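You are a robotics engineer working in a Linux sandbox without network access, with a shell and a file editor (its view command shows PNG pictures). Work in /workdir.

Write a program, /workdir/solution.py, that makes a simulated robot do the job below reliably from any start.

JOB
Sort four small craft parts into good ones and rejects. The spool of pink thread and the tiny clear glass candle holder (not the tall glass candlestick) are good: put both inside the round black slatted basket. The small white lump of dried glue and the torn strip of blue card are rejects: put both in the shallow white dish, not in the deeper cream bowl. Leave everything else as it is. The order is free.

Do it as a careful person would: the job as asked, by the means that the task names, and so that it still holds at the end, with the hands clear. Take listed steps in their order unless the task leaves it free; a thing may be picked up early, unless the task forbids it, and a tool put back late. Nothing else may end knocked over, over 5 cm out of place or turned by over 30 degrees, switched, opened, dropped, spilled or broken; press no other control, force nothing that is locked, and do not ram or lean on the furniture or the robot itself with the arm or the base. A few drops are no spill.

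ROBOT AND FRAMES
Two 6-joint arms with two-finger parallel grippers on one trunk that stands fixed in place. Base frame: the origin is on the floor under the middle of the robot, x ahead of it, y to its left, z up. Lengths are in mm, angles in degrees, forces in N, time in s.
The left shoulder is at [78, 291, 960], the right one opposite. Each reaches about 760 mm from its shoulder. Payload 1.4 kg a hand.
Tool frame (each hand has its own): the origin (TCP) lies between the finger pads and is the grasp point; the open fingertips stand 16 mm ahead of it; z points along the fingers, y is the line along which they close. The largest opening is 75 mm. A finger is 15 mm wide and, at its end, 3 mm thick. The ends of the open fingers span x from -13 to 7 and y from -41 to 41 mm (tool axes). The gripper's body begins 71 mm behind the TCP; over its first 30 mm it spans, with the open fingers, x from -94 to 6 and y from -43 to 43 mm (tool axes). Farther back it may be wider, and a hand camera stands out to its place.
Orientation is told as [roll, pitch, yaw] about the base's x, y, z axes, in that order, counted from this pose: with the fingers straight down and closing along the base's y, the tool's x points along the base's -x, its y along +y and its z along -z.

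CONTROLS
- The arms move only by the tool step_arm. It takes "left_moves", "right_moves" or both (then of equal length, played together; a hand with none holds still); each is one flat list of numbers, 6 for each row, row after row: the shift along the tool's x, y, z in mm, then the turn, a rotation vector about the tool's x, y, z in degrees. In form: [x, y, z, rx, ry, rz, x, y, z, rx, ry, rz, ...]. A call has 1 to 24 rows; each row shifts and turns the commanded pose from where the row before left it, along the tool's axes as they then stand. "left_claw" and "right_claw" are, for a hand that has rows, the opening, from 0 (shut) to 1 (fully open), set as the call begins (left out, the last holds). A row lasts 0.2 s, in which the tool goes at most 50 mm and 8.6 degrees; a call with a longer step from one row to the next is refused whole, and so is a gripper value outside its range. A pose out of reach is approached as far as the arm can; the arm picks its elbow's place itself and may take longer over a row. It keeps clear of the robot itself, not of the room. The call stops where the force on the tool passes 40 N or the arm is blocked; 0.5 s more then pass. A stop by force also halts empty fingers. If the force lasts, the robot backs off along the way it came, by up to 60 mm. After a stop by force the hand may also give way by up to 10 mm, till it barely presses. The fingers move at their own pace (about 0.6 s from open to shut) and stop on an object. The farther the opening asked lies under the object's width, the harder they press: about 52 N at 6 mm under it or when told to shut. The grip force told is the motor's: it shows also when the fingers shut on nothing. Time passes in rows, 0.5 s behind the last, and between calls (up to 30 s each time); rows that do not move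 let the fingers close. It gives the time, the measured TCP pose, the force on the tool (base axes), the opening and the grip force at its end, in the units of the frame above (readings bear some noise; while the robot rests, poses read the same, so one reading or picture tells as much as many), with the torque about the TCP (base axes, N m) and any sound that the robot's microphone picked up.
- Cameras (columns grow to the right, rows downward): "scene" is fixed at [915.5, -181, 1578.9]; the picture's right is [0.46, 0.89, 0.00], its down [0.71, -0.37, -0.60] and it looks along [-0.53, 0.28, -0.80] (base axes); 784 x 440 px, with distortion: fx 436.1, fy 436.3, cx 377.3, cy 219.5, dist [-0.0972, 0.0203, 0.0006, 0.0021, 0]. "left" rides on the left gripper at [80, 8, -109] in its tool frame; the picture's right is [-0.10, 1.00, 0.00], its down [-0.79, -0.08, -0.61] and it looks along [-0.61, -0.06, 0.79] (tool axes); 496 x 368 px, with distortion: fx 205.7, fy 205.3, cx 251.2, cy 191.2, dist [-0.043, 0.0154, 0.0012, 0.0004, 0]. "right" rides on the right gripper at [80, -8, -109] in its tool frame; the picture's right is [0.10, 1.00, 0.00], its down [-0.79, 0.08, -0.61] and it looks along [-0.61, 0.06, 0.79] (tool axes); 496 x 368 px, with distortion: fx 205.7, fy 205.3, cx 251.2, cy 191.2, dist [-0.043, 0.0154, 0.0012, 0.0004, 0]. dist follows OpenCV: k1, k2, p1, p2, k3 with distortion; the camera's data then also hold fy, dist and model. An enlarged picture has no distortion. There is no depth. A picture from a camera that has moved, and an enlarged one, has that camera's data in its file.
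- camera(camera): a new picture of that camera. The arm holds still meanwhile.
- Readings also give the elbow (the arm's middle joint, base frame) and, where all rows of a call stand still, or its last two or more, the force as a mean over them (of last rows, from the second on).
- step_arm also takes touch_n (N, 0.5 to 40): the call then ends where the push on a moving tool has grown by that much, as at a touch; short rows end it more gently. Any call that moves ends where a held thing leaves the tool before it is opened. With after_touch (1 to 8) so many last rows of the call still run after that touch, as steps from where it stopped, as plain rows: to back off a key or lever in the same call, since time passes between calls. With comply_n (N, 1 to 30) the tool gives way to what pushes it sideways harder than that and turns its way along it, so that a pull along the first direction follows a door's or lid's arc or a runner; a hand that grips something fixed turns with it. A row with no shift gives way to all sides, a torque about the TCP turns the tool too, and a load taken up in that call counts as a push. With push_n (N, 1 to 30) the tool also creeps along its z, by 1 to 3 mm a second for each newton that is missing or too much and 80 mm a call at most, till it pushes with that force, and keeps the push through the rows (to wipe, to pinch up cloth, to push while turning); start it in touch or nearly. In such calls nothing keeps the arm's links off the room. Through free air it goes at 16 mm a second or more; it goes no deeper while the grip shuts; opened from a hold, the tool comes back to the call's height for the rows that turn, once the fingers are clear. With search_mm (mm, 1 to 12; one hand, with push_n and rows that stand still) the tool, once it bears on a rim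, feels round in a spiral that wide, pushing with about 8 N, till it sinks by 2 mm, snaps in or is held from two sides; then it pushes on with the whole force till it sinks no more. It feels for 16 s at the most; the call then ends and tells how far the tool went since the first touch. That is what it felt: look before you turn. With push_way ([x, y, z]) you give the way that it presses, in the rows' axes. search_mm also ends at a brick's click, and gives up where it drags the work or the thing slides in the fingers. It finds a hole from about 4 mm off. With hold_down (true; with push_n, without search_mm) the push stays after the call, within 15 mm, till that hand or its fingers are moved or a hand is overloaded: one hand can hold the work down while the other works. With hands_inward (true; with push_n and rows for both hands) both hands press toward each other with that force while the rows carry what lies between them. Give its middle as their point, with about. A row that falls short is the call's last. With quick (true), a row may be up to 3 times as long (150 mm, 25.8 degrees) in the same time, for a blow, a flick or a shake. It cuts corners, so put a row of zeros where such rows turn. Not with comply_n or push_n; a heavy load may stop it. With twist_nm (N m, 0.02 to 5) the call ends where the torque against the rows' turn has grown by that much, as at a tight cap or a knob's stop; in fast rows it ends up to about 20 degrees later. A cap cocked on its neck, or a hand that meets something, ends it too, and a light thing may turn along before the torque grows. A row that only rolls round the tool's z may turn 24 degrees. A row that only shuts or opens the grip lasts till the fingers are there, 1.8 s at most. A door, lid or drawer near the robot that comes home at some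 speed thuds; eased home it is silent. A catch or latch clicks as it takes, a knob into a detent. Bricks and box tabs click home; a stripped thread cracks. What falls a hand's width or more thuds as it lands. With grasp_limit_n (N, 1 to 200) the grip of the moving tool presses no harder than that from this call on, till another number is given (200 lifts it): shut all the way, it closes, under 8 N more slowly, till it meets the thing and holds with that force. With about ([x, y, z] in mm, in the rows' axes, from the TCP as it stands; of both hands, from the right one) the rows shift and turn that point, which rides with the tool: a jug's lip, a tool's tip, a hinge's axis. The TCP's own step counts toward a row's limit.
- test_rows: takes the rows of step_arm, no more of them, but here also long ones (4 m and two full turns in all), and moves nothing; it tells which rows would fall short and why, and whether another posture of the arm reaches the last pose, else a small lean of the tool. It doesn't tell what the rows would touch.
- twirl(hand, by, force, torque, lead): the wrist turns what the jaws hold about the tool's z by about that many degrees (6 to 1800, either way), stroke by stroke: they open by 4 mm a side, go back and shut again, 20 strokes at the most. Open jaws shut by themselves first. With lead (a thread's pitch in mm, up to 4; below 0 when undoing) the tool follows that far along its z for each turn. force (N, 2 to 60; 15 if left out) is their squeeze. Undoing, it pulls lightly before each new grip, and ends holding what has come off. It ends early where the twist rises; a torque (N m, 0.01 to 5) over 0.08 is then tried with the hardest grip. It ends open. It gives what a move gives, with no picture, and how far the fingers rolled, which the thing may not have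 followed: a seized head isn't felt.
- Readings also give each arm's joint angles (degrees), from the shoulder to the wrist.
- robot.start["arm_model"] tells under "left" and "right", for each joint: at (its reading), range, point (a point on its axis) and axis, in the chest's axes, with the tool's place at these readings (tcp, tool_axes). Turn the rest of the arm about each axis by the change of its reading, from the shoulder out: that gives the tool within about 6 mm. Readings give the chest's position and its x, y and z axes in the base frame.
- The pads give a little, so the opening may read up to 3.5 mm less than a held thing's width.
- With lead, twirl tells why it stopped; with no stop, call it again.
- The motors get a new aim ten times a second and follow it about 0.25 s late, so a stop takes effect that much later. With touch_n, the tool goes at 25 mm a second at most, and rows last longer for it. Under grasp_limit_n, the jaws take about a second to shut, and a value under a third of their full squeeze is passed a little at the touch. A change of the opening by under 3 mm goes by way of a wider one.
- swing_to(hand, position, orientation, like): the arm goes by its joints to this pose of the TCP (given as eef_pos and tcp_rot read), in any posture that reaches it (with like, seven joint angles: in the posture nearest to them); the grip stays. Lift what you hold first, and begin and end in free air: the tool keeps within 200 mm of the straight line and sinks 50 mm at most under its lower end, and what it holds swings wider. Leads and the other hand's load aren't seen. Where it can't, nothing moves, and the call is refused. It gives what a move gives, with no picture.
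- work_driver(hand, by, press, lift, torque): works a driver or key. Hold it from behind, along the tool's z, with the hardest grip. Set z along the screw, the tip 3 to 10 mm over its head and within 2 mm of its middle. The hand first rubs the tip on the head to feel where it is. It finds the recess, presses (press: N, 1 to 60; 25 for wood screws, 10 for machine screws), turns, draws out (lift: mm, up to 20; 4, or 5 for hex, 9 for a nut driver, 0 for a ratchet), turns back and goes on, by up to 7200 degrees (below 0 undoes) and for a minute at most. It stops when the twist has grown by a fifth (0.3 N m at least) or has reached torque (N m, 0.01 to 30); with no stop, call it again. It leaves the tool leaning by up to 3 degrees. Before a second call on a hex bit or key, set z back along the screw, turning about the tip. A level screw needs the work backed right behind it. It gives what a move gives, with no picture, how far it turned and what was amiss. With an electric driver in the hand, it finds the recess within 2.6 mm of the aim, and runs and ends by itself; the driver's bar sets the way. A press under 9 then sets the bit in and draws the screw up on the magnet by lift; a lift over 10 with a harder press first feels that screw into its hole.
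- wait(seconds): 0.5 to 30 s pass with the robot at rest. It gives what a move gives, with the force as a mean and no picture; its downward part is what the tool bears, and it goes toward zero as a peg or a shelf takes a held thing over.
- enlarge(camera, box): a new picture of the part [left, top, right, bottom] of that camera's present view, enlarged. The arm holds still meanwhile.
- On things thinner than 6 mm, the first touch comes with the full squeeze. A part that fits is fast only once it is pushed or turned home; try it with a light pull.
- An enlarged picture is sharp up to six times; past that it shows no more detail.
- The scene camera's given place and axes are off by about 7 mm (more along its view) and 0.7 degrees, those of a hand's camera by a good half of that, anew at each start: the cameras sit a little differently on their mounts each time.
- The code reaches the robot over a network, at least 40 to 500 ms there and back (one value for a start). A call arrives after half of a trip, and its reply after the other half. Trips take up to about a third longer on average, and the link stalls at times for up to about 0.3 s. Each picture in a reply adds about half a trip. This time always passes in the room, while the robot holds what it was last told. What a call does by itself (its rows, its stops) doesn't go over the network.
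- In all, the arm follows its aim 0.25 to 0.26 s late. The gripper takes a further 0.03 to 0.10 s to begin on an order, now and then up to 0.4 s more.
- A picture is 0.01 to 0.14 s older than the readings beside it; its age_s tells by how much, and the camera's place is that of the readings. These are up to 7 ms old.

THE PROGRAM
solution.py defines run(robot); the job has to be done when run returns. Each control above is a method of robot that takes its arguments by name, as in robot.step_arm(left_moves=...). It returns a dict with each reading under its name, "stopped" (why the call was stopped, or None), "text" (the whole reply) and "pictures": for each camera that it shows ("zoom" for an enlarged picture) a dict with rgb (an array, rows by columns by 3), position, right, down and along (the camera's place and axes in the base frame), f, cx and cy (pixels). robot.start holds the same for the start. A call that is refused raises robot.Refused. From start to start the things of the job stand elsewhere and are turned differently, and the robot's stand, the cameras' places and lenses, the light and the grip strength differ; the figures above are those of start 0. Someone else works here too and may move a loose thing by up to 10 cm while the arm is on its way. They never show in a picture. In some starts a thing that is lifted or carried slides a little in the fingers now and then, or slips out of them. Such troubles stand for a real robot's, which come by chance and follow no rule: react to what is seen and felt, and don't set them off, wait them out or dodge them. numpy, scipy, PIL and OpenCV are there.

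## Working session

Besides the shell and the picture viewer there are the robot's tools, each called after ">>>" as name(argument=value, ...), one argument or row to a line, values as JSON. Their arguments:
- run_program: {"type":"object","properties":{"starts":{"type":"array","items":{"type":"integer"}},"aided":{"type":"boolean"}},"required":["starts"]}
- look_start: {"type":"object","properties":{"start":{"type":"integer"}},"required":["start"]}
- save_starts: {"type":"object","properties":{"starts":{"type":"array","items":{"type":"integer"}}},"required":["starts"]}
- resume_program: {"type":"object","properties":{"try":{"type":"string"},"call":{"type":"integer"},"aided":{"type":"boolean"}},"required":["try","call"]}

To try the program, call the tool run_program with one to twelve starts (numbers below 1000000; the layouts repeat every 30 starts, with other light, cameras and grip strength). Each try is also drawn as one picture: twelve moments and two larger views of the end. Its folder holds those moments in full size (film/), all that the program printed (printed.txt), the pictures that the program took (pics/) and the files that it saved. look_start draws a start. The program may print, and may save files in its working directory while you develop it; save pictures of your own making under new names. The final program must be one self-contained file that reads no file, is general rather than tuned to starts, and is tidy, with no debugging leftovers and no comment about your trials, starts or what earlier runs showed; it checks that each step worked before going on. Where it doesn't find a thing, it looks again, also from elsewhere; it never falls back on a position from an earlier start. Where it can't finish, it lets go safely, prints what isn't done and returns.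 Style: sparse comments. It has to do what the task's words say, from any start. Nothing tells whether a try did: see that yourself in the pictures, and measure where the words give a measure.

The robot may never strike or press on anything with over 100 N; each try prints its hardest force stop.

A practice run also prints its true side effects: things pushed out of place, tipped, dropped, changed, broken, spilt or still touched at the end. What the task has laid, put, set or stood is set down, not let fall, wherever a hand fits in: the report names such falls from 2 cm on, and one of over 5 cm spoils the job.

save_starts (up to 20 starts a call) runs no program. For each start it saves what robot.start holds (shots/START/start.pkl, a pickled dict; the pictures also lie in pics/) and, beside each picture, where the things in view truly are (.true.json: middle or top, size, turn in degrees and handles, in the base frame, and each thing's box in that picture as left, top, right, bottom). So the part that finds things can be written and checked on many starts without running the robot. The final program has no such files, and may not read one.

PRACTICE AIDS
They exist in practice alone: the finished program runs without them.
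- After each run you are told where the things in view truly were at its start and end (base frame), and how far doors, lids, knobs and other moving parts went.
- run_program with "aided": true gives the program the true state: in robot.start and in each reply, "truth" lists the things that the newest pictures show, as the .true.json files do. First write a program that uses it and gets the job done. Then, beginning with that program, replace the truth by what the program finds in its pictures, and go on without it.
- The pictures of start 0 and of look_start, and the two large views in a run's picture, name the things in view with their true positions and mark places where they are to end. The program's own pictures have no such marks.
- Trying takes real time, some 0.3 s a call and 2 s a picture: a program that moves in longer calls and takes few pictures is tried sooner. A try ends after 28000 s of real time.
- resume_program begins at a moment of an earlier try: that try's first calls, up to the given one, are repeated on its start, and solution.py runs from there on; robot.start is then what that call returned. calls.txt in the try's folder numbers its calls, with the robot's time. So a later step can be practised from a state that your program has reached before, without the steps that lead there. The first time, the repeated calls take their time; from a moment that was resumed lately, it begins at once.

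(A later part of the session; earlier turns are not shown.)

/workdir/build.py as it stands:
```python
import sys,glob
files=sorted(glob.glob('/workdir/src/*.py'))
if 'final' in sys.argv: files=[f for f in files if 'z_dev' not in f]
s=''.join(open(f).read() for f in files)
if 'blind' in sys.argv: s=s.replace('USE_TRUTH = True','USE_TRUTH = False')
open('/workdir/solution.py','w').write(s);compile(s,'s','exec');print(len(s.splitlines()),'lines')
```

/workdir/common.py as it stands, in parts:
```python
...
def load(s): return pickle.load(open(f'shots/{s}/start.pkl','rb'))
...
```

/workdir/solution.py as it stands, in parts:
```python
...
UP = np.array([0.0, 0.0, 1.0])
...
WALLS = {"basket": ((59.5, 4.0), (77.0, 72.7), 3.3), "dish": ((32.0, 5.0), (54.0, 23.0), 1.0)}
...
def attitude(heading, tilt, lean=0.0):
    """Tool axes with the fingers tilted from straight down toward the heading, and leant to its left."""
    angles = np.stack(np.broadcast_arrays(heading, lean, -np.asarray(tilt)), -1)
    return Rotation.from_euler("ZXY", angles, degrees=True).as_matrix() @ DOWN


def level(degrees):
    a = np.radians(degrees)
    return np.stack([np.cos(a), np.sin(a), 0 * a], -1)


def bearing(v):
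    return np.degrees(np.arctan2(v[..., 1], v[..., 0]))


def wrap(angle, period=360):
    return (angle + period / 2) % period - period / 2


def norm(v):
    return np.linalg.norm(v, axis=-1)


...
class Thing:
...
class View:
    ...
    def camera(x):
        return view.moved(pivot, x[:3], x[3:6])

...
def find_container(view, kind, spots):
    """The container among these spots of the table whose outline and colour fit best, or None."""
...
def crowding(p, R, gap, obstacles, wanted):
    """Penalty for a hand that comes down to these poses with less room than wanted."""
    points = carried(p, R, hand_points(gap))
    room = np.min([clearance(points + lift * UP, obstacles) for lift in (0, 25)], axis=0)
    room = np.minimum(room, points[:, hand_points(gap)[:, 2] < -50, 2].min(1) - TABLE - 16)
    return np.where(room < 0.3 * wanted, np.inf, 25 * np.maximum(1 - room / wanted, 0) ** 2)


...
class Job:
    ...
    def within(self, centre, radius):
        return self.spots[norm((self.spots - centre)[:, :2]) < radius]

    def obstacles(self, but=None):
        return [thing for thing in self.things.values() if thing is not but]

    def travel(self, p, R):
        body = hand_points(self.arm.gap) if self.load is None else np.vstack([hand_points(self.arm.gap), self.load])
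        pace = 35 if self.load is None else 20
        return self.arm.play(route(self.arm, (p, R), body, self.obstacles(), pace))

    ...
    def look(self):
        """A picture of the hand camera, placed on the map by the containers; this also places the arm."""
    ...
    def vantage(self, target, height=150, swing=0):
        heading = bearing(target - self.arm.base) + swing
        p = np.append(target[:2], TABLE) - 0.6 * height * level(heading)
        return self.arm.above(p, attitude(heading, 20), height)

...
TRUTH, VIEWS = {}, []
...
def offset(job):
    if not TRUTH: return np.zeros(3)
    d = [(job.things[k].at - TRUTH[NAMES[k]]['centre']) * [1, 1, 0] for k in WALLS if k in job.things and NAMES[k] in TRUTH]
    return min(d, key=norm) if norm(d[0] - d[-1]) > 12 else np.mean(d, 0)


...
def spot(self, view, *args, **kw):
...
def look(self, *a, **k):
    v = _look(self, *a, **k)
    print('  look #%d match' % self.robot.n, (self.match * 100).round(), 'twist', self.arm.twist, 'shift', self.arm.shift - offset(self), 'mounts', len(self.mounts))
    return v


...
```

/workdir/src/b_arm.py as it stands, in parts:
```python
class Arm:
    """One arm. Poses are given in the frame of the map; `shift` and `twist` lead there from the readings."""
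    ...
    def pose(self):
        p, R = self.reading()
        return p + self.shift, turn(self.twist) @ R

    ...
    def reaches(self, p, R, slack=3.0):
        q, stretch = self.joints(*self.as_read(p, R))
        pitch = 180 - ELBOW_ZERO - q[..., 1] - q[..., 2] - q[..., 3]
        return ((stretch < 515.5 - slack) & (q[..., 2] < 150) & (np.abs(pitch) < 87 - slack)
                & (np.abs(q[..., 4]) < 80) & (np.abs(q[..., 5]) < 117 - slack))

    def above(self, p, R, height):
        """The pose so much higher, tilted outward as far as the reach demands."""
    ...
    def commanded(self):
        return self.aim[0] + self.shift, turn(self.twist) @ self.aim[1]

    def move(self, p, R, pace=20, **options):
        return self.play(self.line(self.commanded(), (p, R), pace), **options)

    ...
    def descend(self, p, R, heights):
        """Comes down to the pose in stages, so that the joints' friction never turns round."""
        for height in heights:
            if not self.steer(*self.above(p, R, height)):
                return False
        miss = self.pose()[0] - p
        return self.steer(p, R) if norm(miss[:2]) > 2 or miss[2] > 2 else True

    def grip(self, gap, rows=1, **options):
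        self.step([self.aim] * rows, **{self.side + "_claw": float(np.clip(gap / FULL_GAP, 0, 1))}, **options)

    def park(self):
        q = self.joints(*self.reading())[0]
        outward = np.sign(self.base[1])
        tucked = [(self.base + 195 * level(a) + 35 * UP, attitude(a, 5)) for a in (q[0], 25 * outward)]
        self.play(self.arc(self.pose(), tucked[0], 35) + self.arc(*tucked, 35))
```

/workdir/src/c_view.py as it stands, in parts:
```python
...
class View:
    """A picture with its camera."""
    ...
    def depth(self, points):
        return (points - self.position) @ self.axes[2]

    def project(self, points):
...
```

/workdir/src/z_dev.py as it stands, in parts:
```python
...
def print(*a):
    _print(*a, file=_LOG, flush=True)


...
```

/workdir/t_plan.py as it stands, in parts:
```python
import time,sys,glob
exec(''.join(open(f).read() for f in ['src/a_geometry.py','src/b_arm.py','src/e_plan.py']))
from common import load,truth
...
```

```bash
cd /workdir && cat dev.py common.py downpics.py endpics.py && cat shots/0/pics/000_scene.true.json 2>/dev/null | head -c 3500; ls shots/0 shots/0/pics
```

```text
import numpy as np, pickle, time
from scipy.spatial.transform import Rotation as Rot
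np.set_printoptions(precision=1,suppress=True,linewidth=200)
R0=np.diag([-1.,1,-1])
def pose(r,h):
    return np.array(r[h+'_eef_pos'],float), Rot.from_euler('xyz',r[h+'_tcp_rot'],degrees=True).as_matrix()@R0
def orient(az,tilt,roll=0):
    return Rot.from_euler('z',az,degrees=True).as_matrix()@Rot.from_euler('y',-tilt,degrees=True).as_matrix()@Rot.from_euler('z',roll,degrees=True).as_matrix()@R0
def azim(p,h='right'):
    return np.degrees(np.arctan2(p[1]+(300 if h=='right' else -300),p[0]-60))
class Dev:
    def __init__(s,robot):
        s.robot=robot;s.last=robot.start;s.log=[];s.T={}
        s.cmd={h:pose(robot.start,h) for h in('left','right')}
        s.rec('start',robot.start)
    def rec(s,tag,r):
        if 'right_eef_pos' in r: s.last=r
        for t in r.get('truth',[]): s.T[t['name']]=t
        d={k:(v if k!='pictures' else {c:dict(p) for c,p in v.items()}) for k,v in r.items()}
        d['state']={k:v for k,v in s.last.items() if k not in('pictures','truth','text')}
        d['cmd']=dict(s.cmd)
        s.log.append((tag,d));return r
    def save(s): pickle.dump(s.log,open('log.pkl','wb'))
    def go(s,h,p,R,v=30,hold=0,quiet=False,**kw):
        p=np.array(p,float)
        p0,Ra=s.cmd[h]
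        w=Rot.from_matrix(Ra.T@R).as_rotvec(degrees=True)
        n=int(max(1,np.ceil(np.linalg.norm(p-p0)/v),np.ceil(np.linalg.norm(w)/7)))
        n=min(n,24-hold)
        rows=[];Rc=Ra
        for i in range(n):
            rows+=list(Rc.T@(p-p0)/n)+list(w/n)
            Rc=Rc@Rot.from_rotvec(w/n,degrees=True).as_matrix()
        rows+=[0]*(6*hold)
        r=s.robot.step_arm(**{h+'_moves':[float(x) for x in rows]},**kw)
        s.cmd[h]=(p,R) if not r['stopped'] else pose(r,h)
        s.rec('go',r)
        p1,R1=pose(r,h)
        if not quiet: print('go',n,p,'err',p1-p,Rot.from_matrix(R1@R.T).as_rotvec(degrees=True),r['stopped'],'F',r[h+'_wrist_force'],'q',r[h+'_joint angles'],'gap',r[h+'_finger_gap'],r[h+'_grip_force'],'t',r['time'])
        return r
    def claw(s,h,v,n=1,**kw):
        r=s.rec('claw',s.robot.step_arm(**{h+'_moves':[0]*(6*n),h+'_claw':v},**kw))
        print('claw',v,r[h+'_finger_gap'],r[h+'_grip_force'],r['stopped'],r['time']);return r
    def cam(s,c,tag='cam'): return s.rec(tag,s.robot.camera(camera=c))
    def zoom(s,c,box,tag='zoom'): return s.rec(tag+':'+c,s.robot.enlarge(camera=c,box=[int(b) for b in box]))
    def c(s,n): return np.array(s.T[n]['centre'],float)
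SP,GL,WD,CD,DI,BK='thread spool','small glass candle holder','dried glue wad','torn card scrap','trinket dish','round slatted basket'
import cv2
def proj(p,X):
    X=np.atleast_2d(np.array(X,float))
    R=np.array([p['right'],p['down'],p['along']])
    K=np.array([[p['f'],0,p['cx']],[0,p.get('fy',p['f']),p['cy']],[0,0,1]])
    Y=(X-p['position'])@R.T
    return cv2.projectPoints(Y,np.zeros(3),np.zeros(3),K,np.array(p.get('dist',np.zeros(5)),float))[0][:,0]
def zoom_at(d,c,X,w,pic=None,tag='zoom'):
    pic=pic or d.robot.start['pictures'][c]
    u=proj(pic,X)[0];H,W=pic['rgb'].shape[:2];hh=w*H/W
    u=np.clip(u,[w/2,hh/2],[W-w/2,H-hh/2])
    return d.zoom(c,[u[0]-w/2,u[1]-hh/2,u[0]+w/2,u[1]+hh/2],tag)
UP=np.array([0,0,1.])
def ik(p,R,h='right'):
    base=np.array([60,-300 if h=='right' else 300,960.])
    x,y,z=R.T
    W=p-44*x-166.7*z-base
    az=np.arctan2(W[1],W[0]);er=np.array([np.cos(az),np.sin(az),0]);et=np.cross(UP,er)
    yaw=np.arcsin(z@et);th=np.arctan2(z@er,-z[2])
    r=W@er-20-73.8*np.sin(th);u=W[2]+73.8*np.cos(th)
    a=-(np.cos(th)*er+np.sin(th)*UP)
    roll=np.arctan2(-y@a,x@a)
    d=np.hypot(r,u)
    c=(d*d-264**2-252.2**2)/(2*264*252.2)
    b=np.arccos(np.clip(c,-1,1))
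    q2=np.arctan2(r,u)-np.arctan2(252.2*np.sin(b),264+252.2*np.cos(b))
    q=np.degrees([az,q2,b,np.pi-th-q2-b,yaw,roll])+[0,0,13.78,-13.78,0,0]
    return q,d
def ok(p,R,h='right'):
    q,d=ik(p,R,h)
    return d<514 and abs(q[3])<85 and abs(q[4])<85 and abs(q[5])<115 and q[2]<170
import pickle,cv2,numpy as np,json
from scipy.spatial.transform import Rotation as Rot
np.set_printoptions(precision=1,suppress=True,linewidth=160)
def load(s): return pickle.load(open(f'shots/{s}/start.pkl','rb'))
def truth(s,c): return {t['name']:t for t in json.load(open(f'shots/{s}/pics/000_{c}.true.json'))['things']}
def proj(p,X):
    X=np.atleast_2d(np.array(X,float))
    R=np.array([p['right'],p['down'],p['along']])
    K=np.array([[p['f'],0,p['cx']],[0,p.get('fy',p['f']),p['cy']],[0,0,1]])
    Y=(X-p['position'])@R.T
    return cv2.projectPoints(Y,np.zeros(3),np.zeros(3),K,np.array(p.get('dist',np.zeros(5)),float))[0][:,0]
import sys,cv2,glob,numpy as np,pickle
rows=[]
for r in sys.argv[3:]:
    V=pickle.load(open(f'/workdir/runs/{r}/views.pkl','rb'))
    t=[v['view']['rgb'][60:220,148:348,::-1] for v in V if v['kind'] in sys.argv[2].split(',') and not v['held'] and v['kind'] not in v['sorted'] and v['view']['rgb'].shape[1]<600]
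    t=[cv2.resize(a,None,fx=1.3,fy=1.3,interpolation=cv2.INTER_CUBIC) for a in t]
    t+=[t[0]*0]*(6-len(t));rows.append(np.hstack(t[:6]))
cv2.imwrite(sys.argv[1],np.vstack(rows))
import sys,cv2,glob,numpy as np,pickle
exec(open('/workdir/src/a_geometry.py').read()+open('/workdir/src/c_view.py').read())
rows=[]
for r in sys.argv[2:]:
    V=pickle.load(open(f'/workdir/runs/{r}/views.pkl','rb'))
    sel=[V[i] for i in range(1,len(V)) if len(V[i]['sorted'])>len(V[i-1]['sorted'])]
    t=[v['view']['rgb'][:200,48:448,::-1] for v in sel]
    t+=[t[0]*0]*(4-len(t));rows.append(np.hstack(t[:4]))
cv2.imwrite(sys.argv[1],np.vstack(rows))
{"time_s": 0.0, "things": [{"name": "thread spool", "centre": [414.0, 54.0, 771.0], "size": [28.0, 28.0, 43.0], "yaw": 78.0, "tilt": 0, "foot_top_z": [750.0, 793.0], "box": [363, 231, 375, 252]}, {"name": "round slatted basket", "centre": [659.0, 2.0, 788.0], "size": [161.0, 161.0, 76.0], "yaw": -45.0, "tilt": 0, "foot_top_z": [750.0, 826.0], "box": [359, 298, 446, 381]}, {"name": "small glass candle holder", "centre": [361.0, 30.0, 764.0], "size": [32.0, 30.0, 28.0], "yaw": 104.0, "tilt": 0, "foot_top_z": [750.0, 778.0], "box": [341, 221, 358, 240]}, {"name": "dried glue wad", "centre": [292.0, 131.0, 756.0], "size": [34.0, 40.0, 20.0], "yaw": -29.0, "tilt": 19, "foot_top_z": [738.0, 774.0], "box": [365, 189, 384, 203]}, {"name": "trinket dish", "centre": [542.0, 111.0, 762.0], "size": [110.0, 110.0, 24.0], "yaw": -141.0, "tilt": 0, "foot_top_z": [750.0, 774.0], "box": [394, 254, 446, 300]}, {"name": "torn card scrap", "centre": [452.0, -44.0, 759.0], "size": [69.0, 18.0, 18.0], "yaw": 53.0, "tilt": 0, "foot_top_z": [750.0, 767.0], "box": [320, 272, 352, 283]}, {"name": "ring light", "centre": [514.0, 321.0, 955.0], "size": [109.0, 158.0, 411.0],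 "yaw": -45.0, "tilt": 0, "foot_top_z": [750.0, 1161.0], "box": [471, 80, 579, 251]}, {"name": "ring light key", "centre": [493.0, 309.0, 772.0], "handles": [[493.0, 309.0, 774.0]], "moves": "slides", "axis": [0.0, 0.0, -1.0], "now": -0.0, "shut_open": [0.0, 2.0], "box": [479, 223, 486, 229]}, {"name": "eraser", "centre": [553.0, -161.0, 756.0], "size": [62.0, 22.0, 12.0], "yaw": -45.0, "tilt": 0, "foot_top_z": [750.0, 762.0], "box": [291, 323, 314, 356]}, {"name": "wide glue brush", "centre": [624.0, 175.0, 756.0], "size": [212.0, 27.0, 12.0], "yaw": -41.0, "tilt": 0, "foot_top_z": [750.0, 762.0], "box": [452, 257, 472, 347]}, {"name": "brush water cup", "centre": [596.0, 401.0, 793.0], "size": [80.0, 78.0, 85.0], "yaw": -45.0, "tilt": 0, "foot_top_z": [750.0, 835.0], "box": [525, 212, 569, 260]}]}shots/0:
pics
start.pkl

shots/0/pics:
000_left.json
000_left.png
000_left.true.json
000_right.json
000_right.png
000_right.true.json
000_scene.json
000_scene.png
000_scene.true.json
```

View /workdir/start0/pics/000_scene.png

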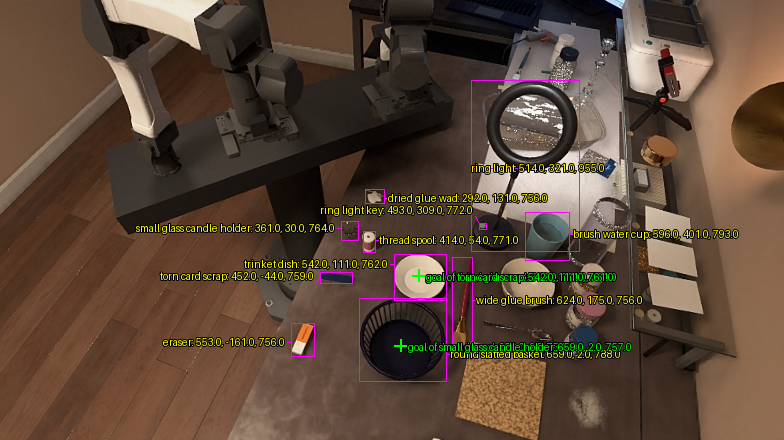

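```bash
cd /workdir && cat > lib.py <<'E'
import glob,pickle,sys,time
exec(''.join(open(f).read() for f in sorted(glob.glob('/workdir/src/*.py')) if 'z_dev' not in f))
np.set_printoptions(precision=1, suppress=True, linewidth=220, legacy='1.25')
NAMES = dict(spool='thread spool', glass='small glass candle holder', glue='dried glue wad', card='torn card scrap', dish='trinket dish', basket='round slatted basket')
def views(r):
    V=pickle.load(open(f'/workdir/runs/{r}/views.pkl','rb'))
    for v in V:
        w=View.__new__(View); w.__dict__.update(v['view']); v['view']=w
    return V
E
cat > v1.py <<'E'
from lib import *
V=views('012_start3')
for i,v in enumerate(V): print(i,v['view'].rgb.shape,v['kind'],v['held'],v['sorted'],v['call'],v['args'],v['view'].f[0].round())
t=[v['view'].rgb[...,::-1] for v in V[:4]]
cv2.imwrite('o.png',np.vstack([np.hstack(t[:2]),np.hstack(t[2:4])]) if t[3].shape==t[0].shape else np.vstack(t[:2]))
E
python3 v1.py
```

```text
0 (443, 784, 3) None False set() 5 () 1382.0
1 (443, 784, 3) None False set() 6 () 1366.0
2 (443, 784, 3) None False set() 7 () 1380.0
3 (443, 784, 3) None False set() 8 () 1366.0
4 (368, 496, 3) None False set() 10 () 206.0
5 (368, 496, 3) glass False set() 12 ('glass',) 206.0
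6 (368, 496, 3) glass False set() 17 (None,) 206.0
7 (368, 496, 3) glass True set() 21 (None,) 206.0
8 (368, 496, 3) glass True set() 27 (None,) 206.0
9 (368, 496, 3) glass False {'glass'} 31 (None,) 206.0
10 (368, 496, 3) spool False {'glass'} 33 ('spool',) 206.0
11 (368, 496, 3) spool False {'glass'} 39 (None,) 206.0
12 (368, 496, 3) spool True {'glass'} 43 (None,) 206.0
13 (368, 496, 3) spool True {'glass'} 49 (None,) 206.0
14 (368, 496, 3) spool False {'spool', 'glass'} 53 (None,) 206.0
15 (368, 496, 3) card False {'spool', 'glass'} 55 ('card',) 206.0
16 (368, 496, 3) card False {'spool', 'glass'} 60 (None,) 206.0
17 (368, 496, 3) card True {'spool', 'glass'} 64 (None,) 206.0
18 (368, 496, 3) card True {'spool', 'glass'} 66 (None,) 206.0
19 (368, 496, 3) card True {'spool', 'glass'} 68 (None,) 206.0
20 (368, 496, 3) card True {'spool', 'glass'} 73 (None,) 206.0
21 (368, 496, 3) card False {'card', 'spool', 'glass'} 77 (None,) 206.0
22 (368, 496, 3) glue False {'card', 'spool', 'glass'} 79 ('glue',) 206.0
23 (368, 496, 3) glue False {'card', 'spool', 'glass'} 85 (None,) 206.0
24 (368, 496, 3) glue False {'card', 'spool', 'glass'} 91 () 206.0
25 (368, 496, 3) glue False {'card', 'spool', 'glass'} 93 ('glue',) 206.0
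26 (368, 496, 3) glue False {'card', 'spool', 'glass'} 98 (None,) 206.0
27 (368, 496, 3) glue True {'card', 'spool', 'glass'} 102 (None,) 206.0
28 (368, 496, 3) glue True {'card', 'spool', 'glass'} 108 (None,) 206.0
29 (368, 496, 3) glue False {'glue', 'card', 'spool', 'glass'} 112 (None,) 206.0
30 (443, 784, 3) glue False {'glue', 'card', 'spool', 'glass'} 116 () 1382.0
31 (443, 784, 3) glue False {'glue', 'card', 'spool', 'glass'} 117 () 1366.0
32 (443, 784, 3) glue False {'glue', 'card', 'spool', 'glass'} 118 () 1380.0
33 (443, 784, 3) glue False {'glue', 'card', 'spool', 'glass'} 119 () 1366.0
```

View /workdir/o.png

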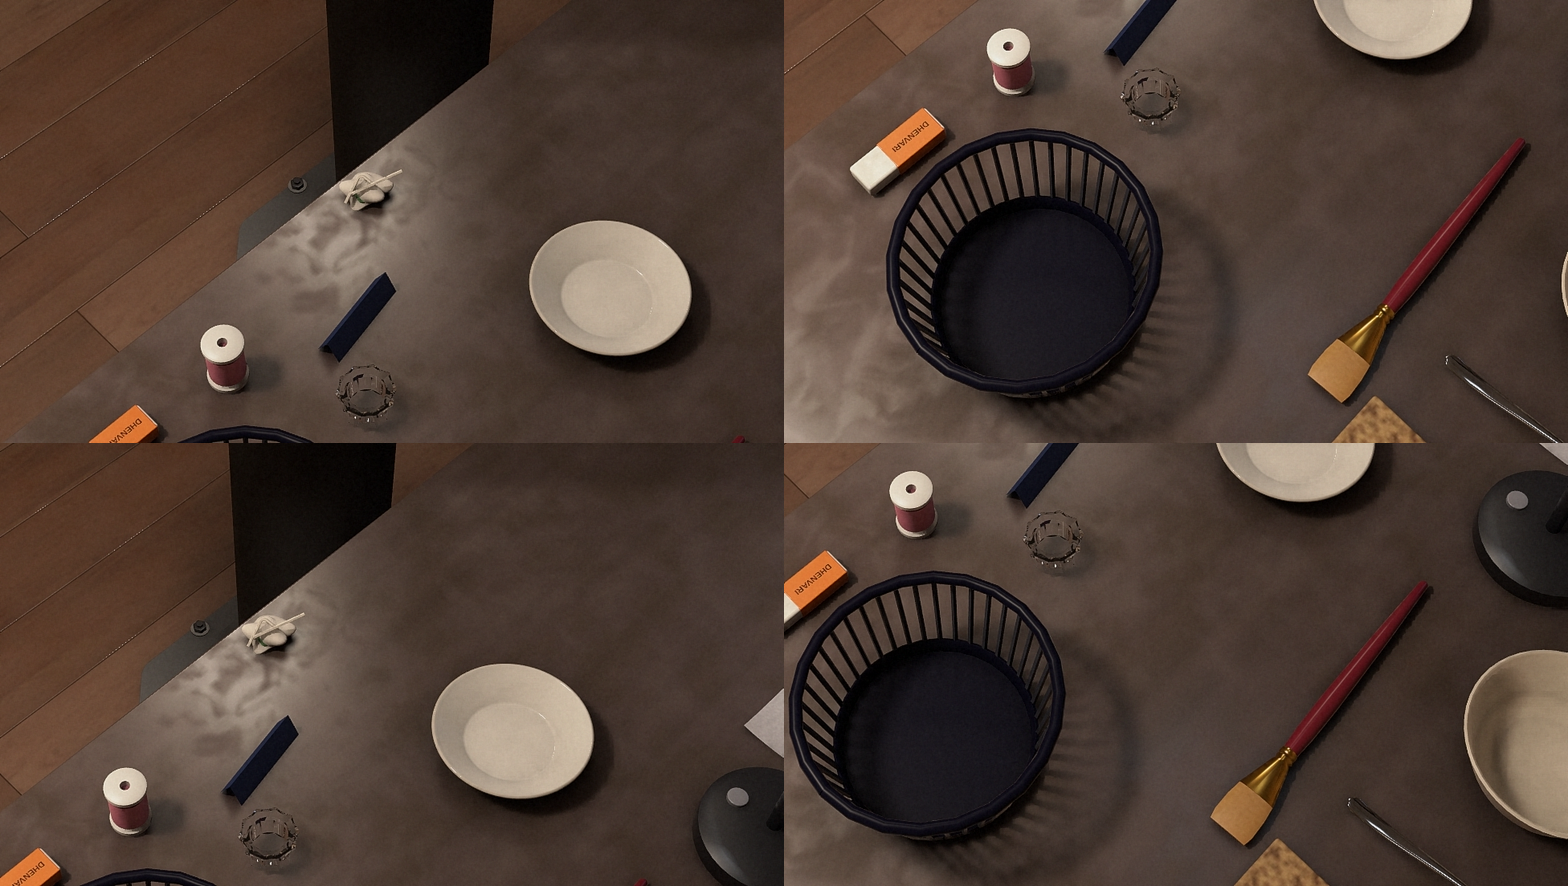

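```bash
cd /workdir && cat > crops.py <<'E'
from lib import *
import os
kind=sys.argv[1]; mode=sys.argv[2]
runs=[r for r in sorted(os.listdir('runs')) if os.path.exists(f'runs/{r}/views.pkl')]
if len(sys.argv)>3: runs=[r for r in runs if r[:3] in sys.argv[3:]]
tiles=[]
for r in runs:
    try: V=views(r)
    except Exception as e: print(r,e); continue
    n=0
    for i,v in enumerate(V):
        w=v['view']; t=v['truth'].get(NAMES[kind])
        zoom=w.rgb.shape[1]>600
        if not t or zoom!=(mode=='zoom') or kind in v['sorted'] or (v['held'] and v['kind']==kind): continue
        if mode=='hover' and not (v['args']==(kind,) or v['args']==()): continue
        if mode=='down' and not (v['args']==(None,) and v['kind']==kind): continue
        c=t['centre']+v['offset']; uv=w.project(c); d=w.depth(c)
        if d<20 or (uv<20).any() or (uv>w.size-20).any(): continue
        if zoom and n: continue
        n+=1
        s=45*w.f[0]/d
        M=np.array([[s/60,0,uv[0]-s],[0,s/60,uv[1]-s]])
        im=cv2.warpAffine(w.rgb[...,::-1],M,(120,120),flags=cv2.INTER_CUBIC|cv2.WARP_INVERSE_MAP)
        cv2.putText(im,f'{r[9:]}:{i} {w.f[0]/d:.1f}',(1,10),0,0.33,(0,255,255),1)
        tiles.append(im)
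tiles=tiles[:13*7]
tiles+=[tiles[0]*0]*(-len(tiles)%13)
cv2.imwrite(f'c_{kind}_{mode}.png',np.vstack([np.hstack(tiles[i:i+13]) for i in range(0,len(tiles),13)]))
E
for k in glass glue; do for m in zoom hover down; do python3 crops.py $k $m; done; done
python3 -c "
import cv2,numpy as np
for k in ('glass','glue'): cv2.imwrite(f'o_{k}.png',np.vstack([cv2.imread(f'c_{k}_{m}.png') for m in ('zoom','hover','down')]))"
```

```text
(no output)
```

View /workdir/o_glass.png

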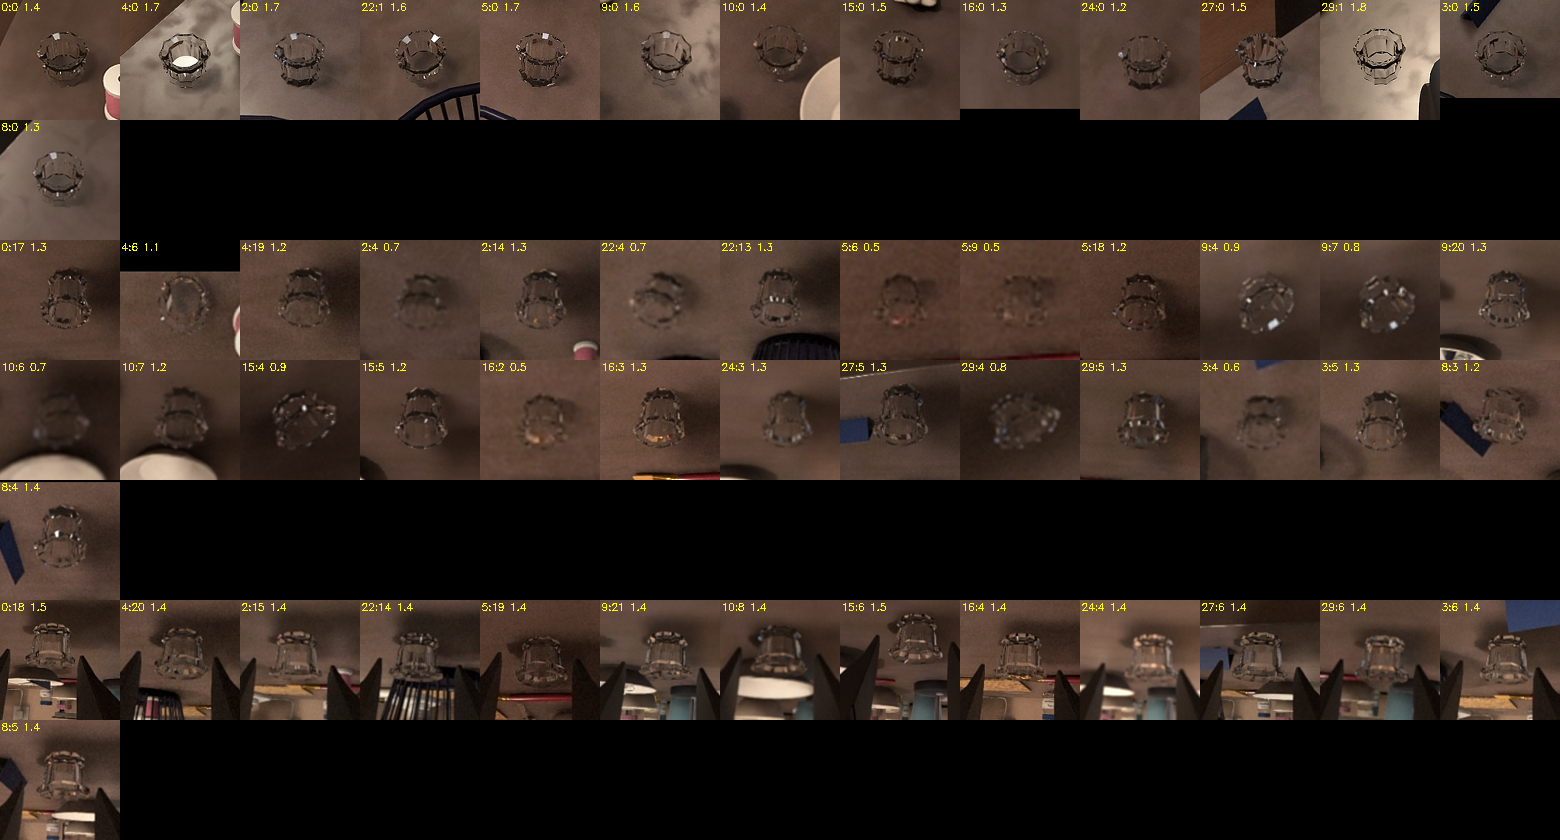

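View /workdir/o_glue.png

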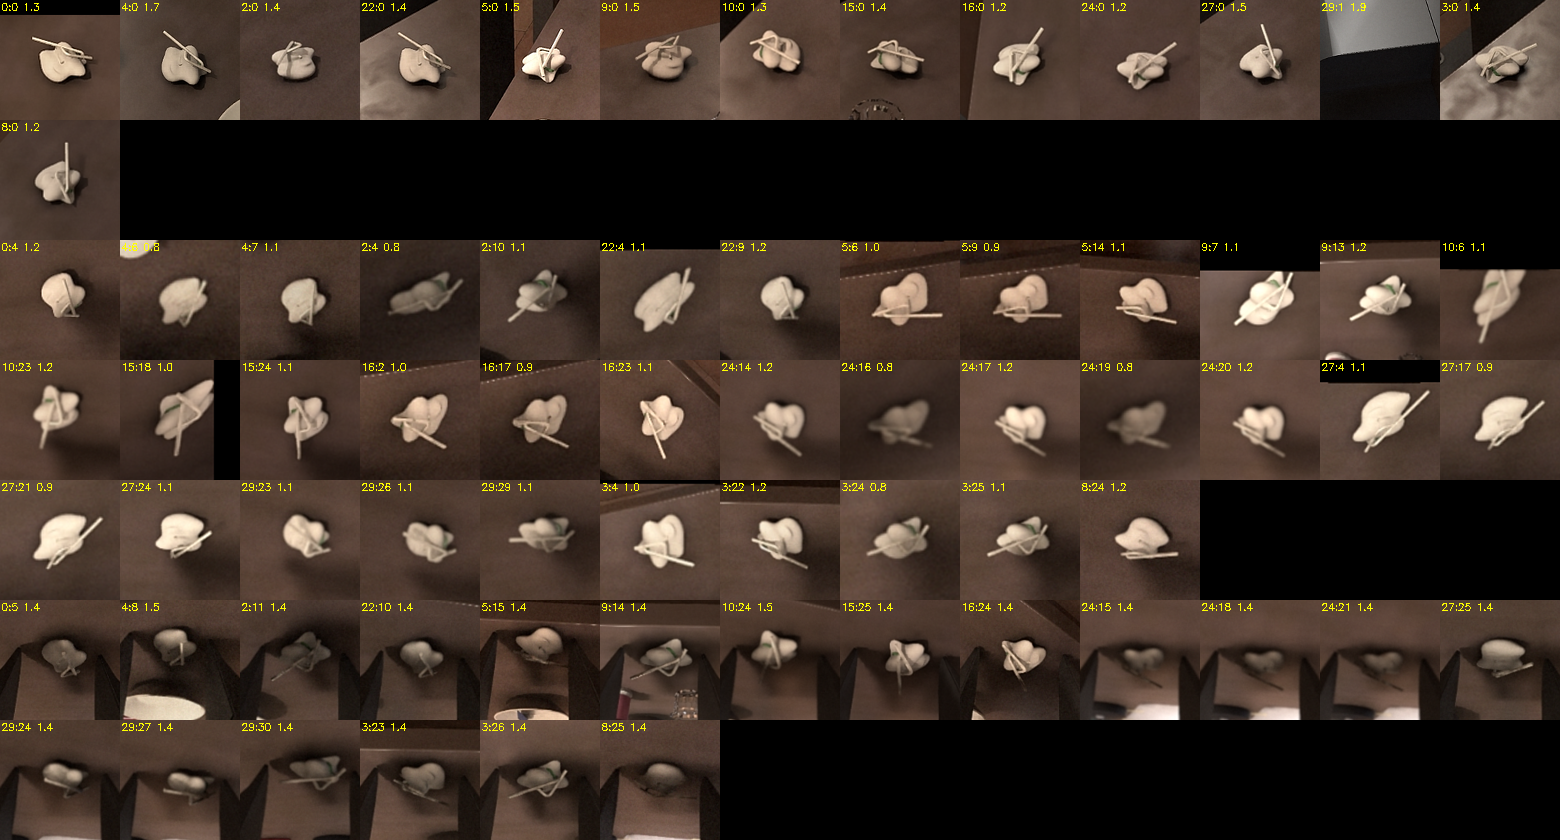

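```bash
cd /workdir && python3 - <<'E'
s=open('src/b_arm.py').read()
s=s.replace('''    def grip(self''','''    def land(self):
        """Lowers the fingertips until the table stops them, then takes the weight off."""
        p, R = self.commanded()
        top = self.pose()[0][2]
        for depth in (5, 9, 13):
            self.move(p - depth * UP, R, pace=4)
            if depth - (top - self.pose()[0][2]) > 3.5:
                break
        self.move(p - (depth - 7) * UP, R)

    def grip(self''')
open('src/b_arm.py','w').write(s)
E
cat > exp_wad.py <<'E'


def work(self):
    arm = self.arm
    Arm(self.robot, "left").park(); arm.park()
    whole = View(self.robot.camera(camera="scene")["pictures"]["scene"])
    for kind, reach in (("dish", 750), ("basket", 850)):
        self.things[kind] = find_container(whole, kind, self.within(self.arm.base, reach))
    middle = np.mean([self.things[kind].at for kind in WALLS], axis=0)
    self.travel(*self.vantage(middle - 60 * level(bearing(middle - self.arm.base)), 170))
    self.spot(self.look()); self.kind = 'glue'
    rng = np.random.default_rng(int(abs(middle[0]) * 10))
    for n in range(21):
        part = self.things['glue']; out = bearing(part.at - arm.base)
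        want = (3, 20, 35)[n % 3]
        for _ in range(300):
            tilt = want + (_ // 30) * 3
            heading = out + rng.uniform(-70, 70)
            R = attitude(heading, tilt)
            corner = part.at - np.interp(tilt, [0, 10, 25, 45], [7, 6.5, 4, 0]) * level(heading)
            p = corner - R @ [7, 0, 16]
            if arm.reaches(p, R, slack=5) and crowding(p[None], R[None], 60, self.obstacles(part), 11)[0] < 10: break
        else:
            print('no plan'); continue
        self.travel(*arm.above(p, R, 70)); self.spot(self.look())
        p = p + self.things['glue'].at - part.at
        arm.grip(60)
        arm.descend(p, R, (40, 20, 2))
        z0 = arm.pose()[0][2] - p[2]
        arm.land()
        z1 = arm.pose()[0][2] - p[2]
        t = TRUTH[NAMES['glue']]; yaw = t['yaw']; q, Q = arm.pose(); o0 = (t['centre'] + offset(self) - q) @ Q; F = arm.state['right_wrist_force'][2]
        arm.grip(0, 6, grasp_limit_n=14); g0 = arm.gap
        t = TRUTH[NAMES['glue']]; y1 = t['yaw']; q, Q = arm.pose(); o1 = (t['centre'] + offset(self) - q) @ Q
        aim = arm.commanded()
        arm.move(*arm.above(q, Q, 32), pace=8); g1 = arm.gap
        self.robot.wait(seconds=2)
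        t = TRUTH[NAMES['glue']]
        print('T r %d tilt %d rel %d z %.1f %.1f F %.1f' % (norm((part.at - arm.base)[:2]), tilt, wrap(heading - yaw), z0, z1, F), o0, o1, 'turn %d' % wrap(y1 - yaw), 'gap', g0, g1, 'up', t['centre'][2], t['tilt'], 'OK' if t['centre'][2] > 765 else 'FAIL')
        arm.move(*aim, pace=8); arm.move(aim[0] - 5 * UP, aim[1]); arm.grip(62, 3)
        arm.move(*arm.above(p, R, 70), pace=10); arm.grip(75, 2)
        self.things['glue'] = Thing('glue', TRUTH[NAMES['glue']]['centre'] + offset(self))


Job.work = work
E
python3 build.py && cat exp_wad.py >> solution.py
```

```text
862 lines
```

>>> run_program(
  starts=[24,3,0,8],
  aided=true,
)

```text
start 24: the program ran to its end; ended at 498 s after 298 calls; force stops 0; side effects: none; picture: runs/013_start24/film.png
truly, at the start (base frame, mm): thread spool middle [682.0, 11.0, 771.0], turned -100.0 degrees; round slatted basket middle [793.0, -120.0, 788.0], turned 146.0 degrees; small glass candle holder middle [453.0, 50.0, 764.0], turned -142.0 degrees; dried glue wad middle [428.0, 150.0, 756.0], turned -149.0 degrees; trinket dish middle [617.0, 115.0, 762.0], turned -45.0 degrees; torn card scrap middle [595.0, -64.0, 759.0], turned 15.0 degrees; ring light middle [620.0, 286.0, 955.0], turned -45.0 degrees
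truly, at the end (base frame, mm): thread spool middle [682.0, 11.0, 771.0], turned -100.0 degrees; round slatted basket middle [793.0, -120.0, 788.0], turned 146.0 degrees; small glass candle holder middle [453.0, 50.0, 764.0], turned -142.0 degrees; dried glue wad middle [541.0, 162.0, 756.0], turned -160.0 degrees; trinket dish middle [595.0, 58.0, 762.0], turned -39.0 degrees; torn card scrap middle [595.0, -64.0, 759.0], turned 15.0 degrees; ring light key middle [599.0, 274.0, 772.0], slid to -0.0 (shut 0.0, open 2.0); wide glue brush middle [730.0, 139.0, 756.0], turned -41.0 degrees; ring light middle [620.0, 286.0, 955.0], turned -45.0 degrees; bead bowl middle [771.0, 262.0, 773.0], turned -45.0 degrees; brush water cup middle [702.0, 366.0, 793.0], turned -45.0 degrees; glued vase middle [361.0, 613.0, 802.0], turned -45.0 degrees; eraser middle [659.0, -196.0, 756.0], turned -45.0 degrees; teaspoon middle [838.0, 195.0, 757.0], turned 47.0 degrees; shallow plastic tub middle [379.0, 633.0, 777.0], turned -28.0 degrees; gold glitter jar lid middle [831.0, 372.0, 828.0], turned -45.0 degrees
truly, parts that move: ring light key slides from 0 (shut) to 2 (open) mm: -0 at the start, -0 to -0 on the way, -0 at the end

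start 3: the program ran to its end; ended at 614 s after 361 calls; force stops 0; side effects: glue wad on the floor; picture: runs/013_start3/film.png
truly, at the start (base frame, mm): thread spool middle [532.0, -126.0, 771.0], turned -67.0 degrees; round slatted basket middle [684.0, -102.0, 788.0], turned -44.0 degrees; small glass candle holder middle [558.0, -33.0, 764.0], turned -120.0 degrees; dried glue wad middle [380.0, -35.0, 756.0], turned -145.0 degrees; trinket dish middle [476.0, 131.0, 762.0], turned 138.0 degrees; torn card scrap middle [489.0, -40.0, 759.0], turned 146.0 degrees; ring light middle [549.0, 286.0, 955.0], turned -45.0 degrees; eraser middle [589.0, -196.0, 756.0], turned -45.0 degrees; ring light key middle [528.0, 274.0, 772.0], slid to -0.0 (shut 0.0, open 2.0)
truly, at the end (base frame, mm): thread spool middle [532.0, -126.0, 771.0], turned -67.0 degrees; round slatted basket middle [684.0, -102.0, 788.0], turned -44.0 degrees; small glass candle holder middle [558.0, -33.0, 764.0], turned -120.0 degrees; dried glue wad middle [379.0, 24.0, 6.0], turned 15.0 degrees; trinket dish middle [476.0, 131.0, 762.0], turned 138.0 degrees; torn card scrap middle [489.0, -40.0, 759.0], turned 146.0 degrees; ring light key middle [528.0, 274.0, 772.0], slid to -0.0 (shut 0.0, open 2.0); eraser middle [589.0, -196.0, 756.0], turned -45.0 degrees; glued vase middle [290.0, 613.0, 802.0], turned -45.0 degrees; ring light middle [549.0, 286.0, 955.0], turned -45.0 degrees; wide glue brush middle [660.0, 139.0, 756.0], turned -41.0 degrees; shallow plastic tub middle [309.0, 633.0, 777.0], turned -28.0 degrees; bead bowl middle [700.0, 262.0, 773.0], turned -45.0 degrees; glue dish middle [176.0, 719.0, 763.0], turned -26.0 degrees; brush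 water cup middle [631.0, 366.0, 793.0], turned -45.0 degrees
truly, parts that move: ring light key slides from 0 (shut) to 2 (open) mm: -0 at the start, -0 to -0 on the way, -0 at the end

start 0: the program ran to its end; ended at 574 s after 357 calls; force stops 0; side effects: none; picture: runs/013_start0/film.png
truly, at the start (base frame, mm): thread spool middle [414.0, 54.0, 771.0], turned 78.0 degrees; round slatted basket middle [659.0, 2.0, 788.0], turned -45.0 degrees; small glass candle holder middle [361.0, 30.0, 764.0], turned 104.0 degrees; dried glue wad middle [292.0, 131.0, 756.0], turned -29.0 degrees; trinket dish middle [542.0, 111.0, 762.0], turned -141.0 degrees; torn card scrap middle [452.0, -44.0, 759.0], turned 53.0 degrees; ring light middle [514.0, 321.0, 955.0], turned -45.0 degrees; ring light key middle [493.0, 309.0, 772.0], slid to -0.0 (shut 0.0, open 2.0); eraser middle [553.0, -161.0, 756.0], turned -45.0 degrees; wide glue brush middle [624.0, 175.0, 756.0], turned -41.0 degrees; brush water cup middle [596.0, 401.0, 793.0], turned -45.0 degrees
truly, at the end (base frame, mm): thread spool middle [414.0, 54.0, 771.0], turned 78.0 degrees; round slatted basket middle [659.0, 2.0, 788.0], turned -45.0 degrees; small glass candle holder middle [361.0, 30.0, 764.0], turned 104.0 degrees; dried glue wad middle [318.0, 168.0, 756.0], turned -12.0 degrees; trinket dish middle [542.0, 111.0, 762.0], turned -141.0 degrees; torn card scrap middle [452.0, -44.0, 759.0], turned 53.0 degrees; ring light key middle [493.0, 309.0, 772.0], slid to -0.0 (shut 0.0, open 2.0); ring light middle [514.0, 321.0, 955.0], turned -45.0 degrees; wide glue brush middle [624.0, 175.0, 756.0], turned -41.0 degrees; glued vase middle [255.0, 648.0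, 802.0], turned -45.0 degrees; shallow plastic tub middle [274.0, 668.0, 777.0], turned -28.0 degrees; brush water cup middle [596.0, 401.0, 793.0], turned -45.0 degrees; bead bowl middle [665.0, 297.0, 773.0], turned -45.0 degrees; eraser middle [553.0, -161.0, 756.0], turned -45.0 degrees; teaspoon middle [732.0, 230.0, 757.0], turned 47.0 degrees
truly, parts that move: ring light key slides from 0 (shut) to 2 (open) mm: -0 at the start, -0 to -0 on the way, -0 at the end
  return _methods._mean(a, axis=axis, dtype=dtype,
  ret = ret.dtype.type(ret / rcount)

start 8: the program ran to its end; ended at 695 s after 366 calls; force stops 0; side effects: none; picture: runs/013_start8/film.png
truly, at the start (base frame, mm): thread spool middle [583.0, -173.0, 771.0], turned -31.0 degrees; round slatted basket middle [762.0, -179.0, 788.0], turned 132.0 degrees; small glass candle holder middle [438.0, -46.0, 764.0], turned 10.0 degrees; dried glue wad middle [319.0, 77.0, 756.0], turned -89.0 degrees; trinket dish middle [593.0, 58.0, 762.0], turned 112.0 degrees; torn card scrap middle [547.0, -101.0, 759.0], turned -137.0 degrees; ring light middle [585.0, 251.0, 955.0], turned -45.0 degrees; ring light key middle [563.0, 239.0, 772.0], slid to -0.0 (shut 0.0, open 2.0); eraser middle [624.0, -231.0, 756.0], turned -45.0 degrees
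truly, at the end (base frame, mm): thread spool middle [583.0, -173.0, 771.0], turned -31.0 degrees; round slatted basket middle [762.0, -179.0, 788.0], turned 132.0 degrees; small glass candle holder middle [438.0, -46.0, 764.0], turned 10.0 degrees; dried glue wad middle [322.0, 114.0, 756.0], turned 159.0 degrees; trinket dish middle [593.0, 58.0, 762.0], turned 112.0 degrees; torn card scrap middle [547.0, -101.0, 759.0], turned -137.0 degrees; ring light key middle [563.0, 239.0, 772.0], slid to -0.0 (shut 0.0, open 2.0); glued vase middle [325.0, 578.0, 802.0], turned -45.0 degrees; shallow plastic tub middle [344.0, 598.0, 777.0], turned -28.0 degrees; ring light middle [585.0, 251.0, 955.0], turned -45.0 degrees; glue dish middle [211.0, 684.0, 763.0], turned -26.0 degrees; wide glue brush middle [695.0, 104.0, 756.0], turned -41.0 degrees; brush water cup middle [667.0, 330.0, 793.0], turned -45.0 degrees; bead bowl middle [735.0, 227.0, 773.0], turned -45.0 degrees; silver glitter jar lid middle [203.0, 799.0, 866.0], turned -45.0 degrees
truly, parts that move: ring light key slides from 0 (shut) to 2 (open) mm: -0 at the start, -0 to -0 on the way, -0 at the end
```

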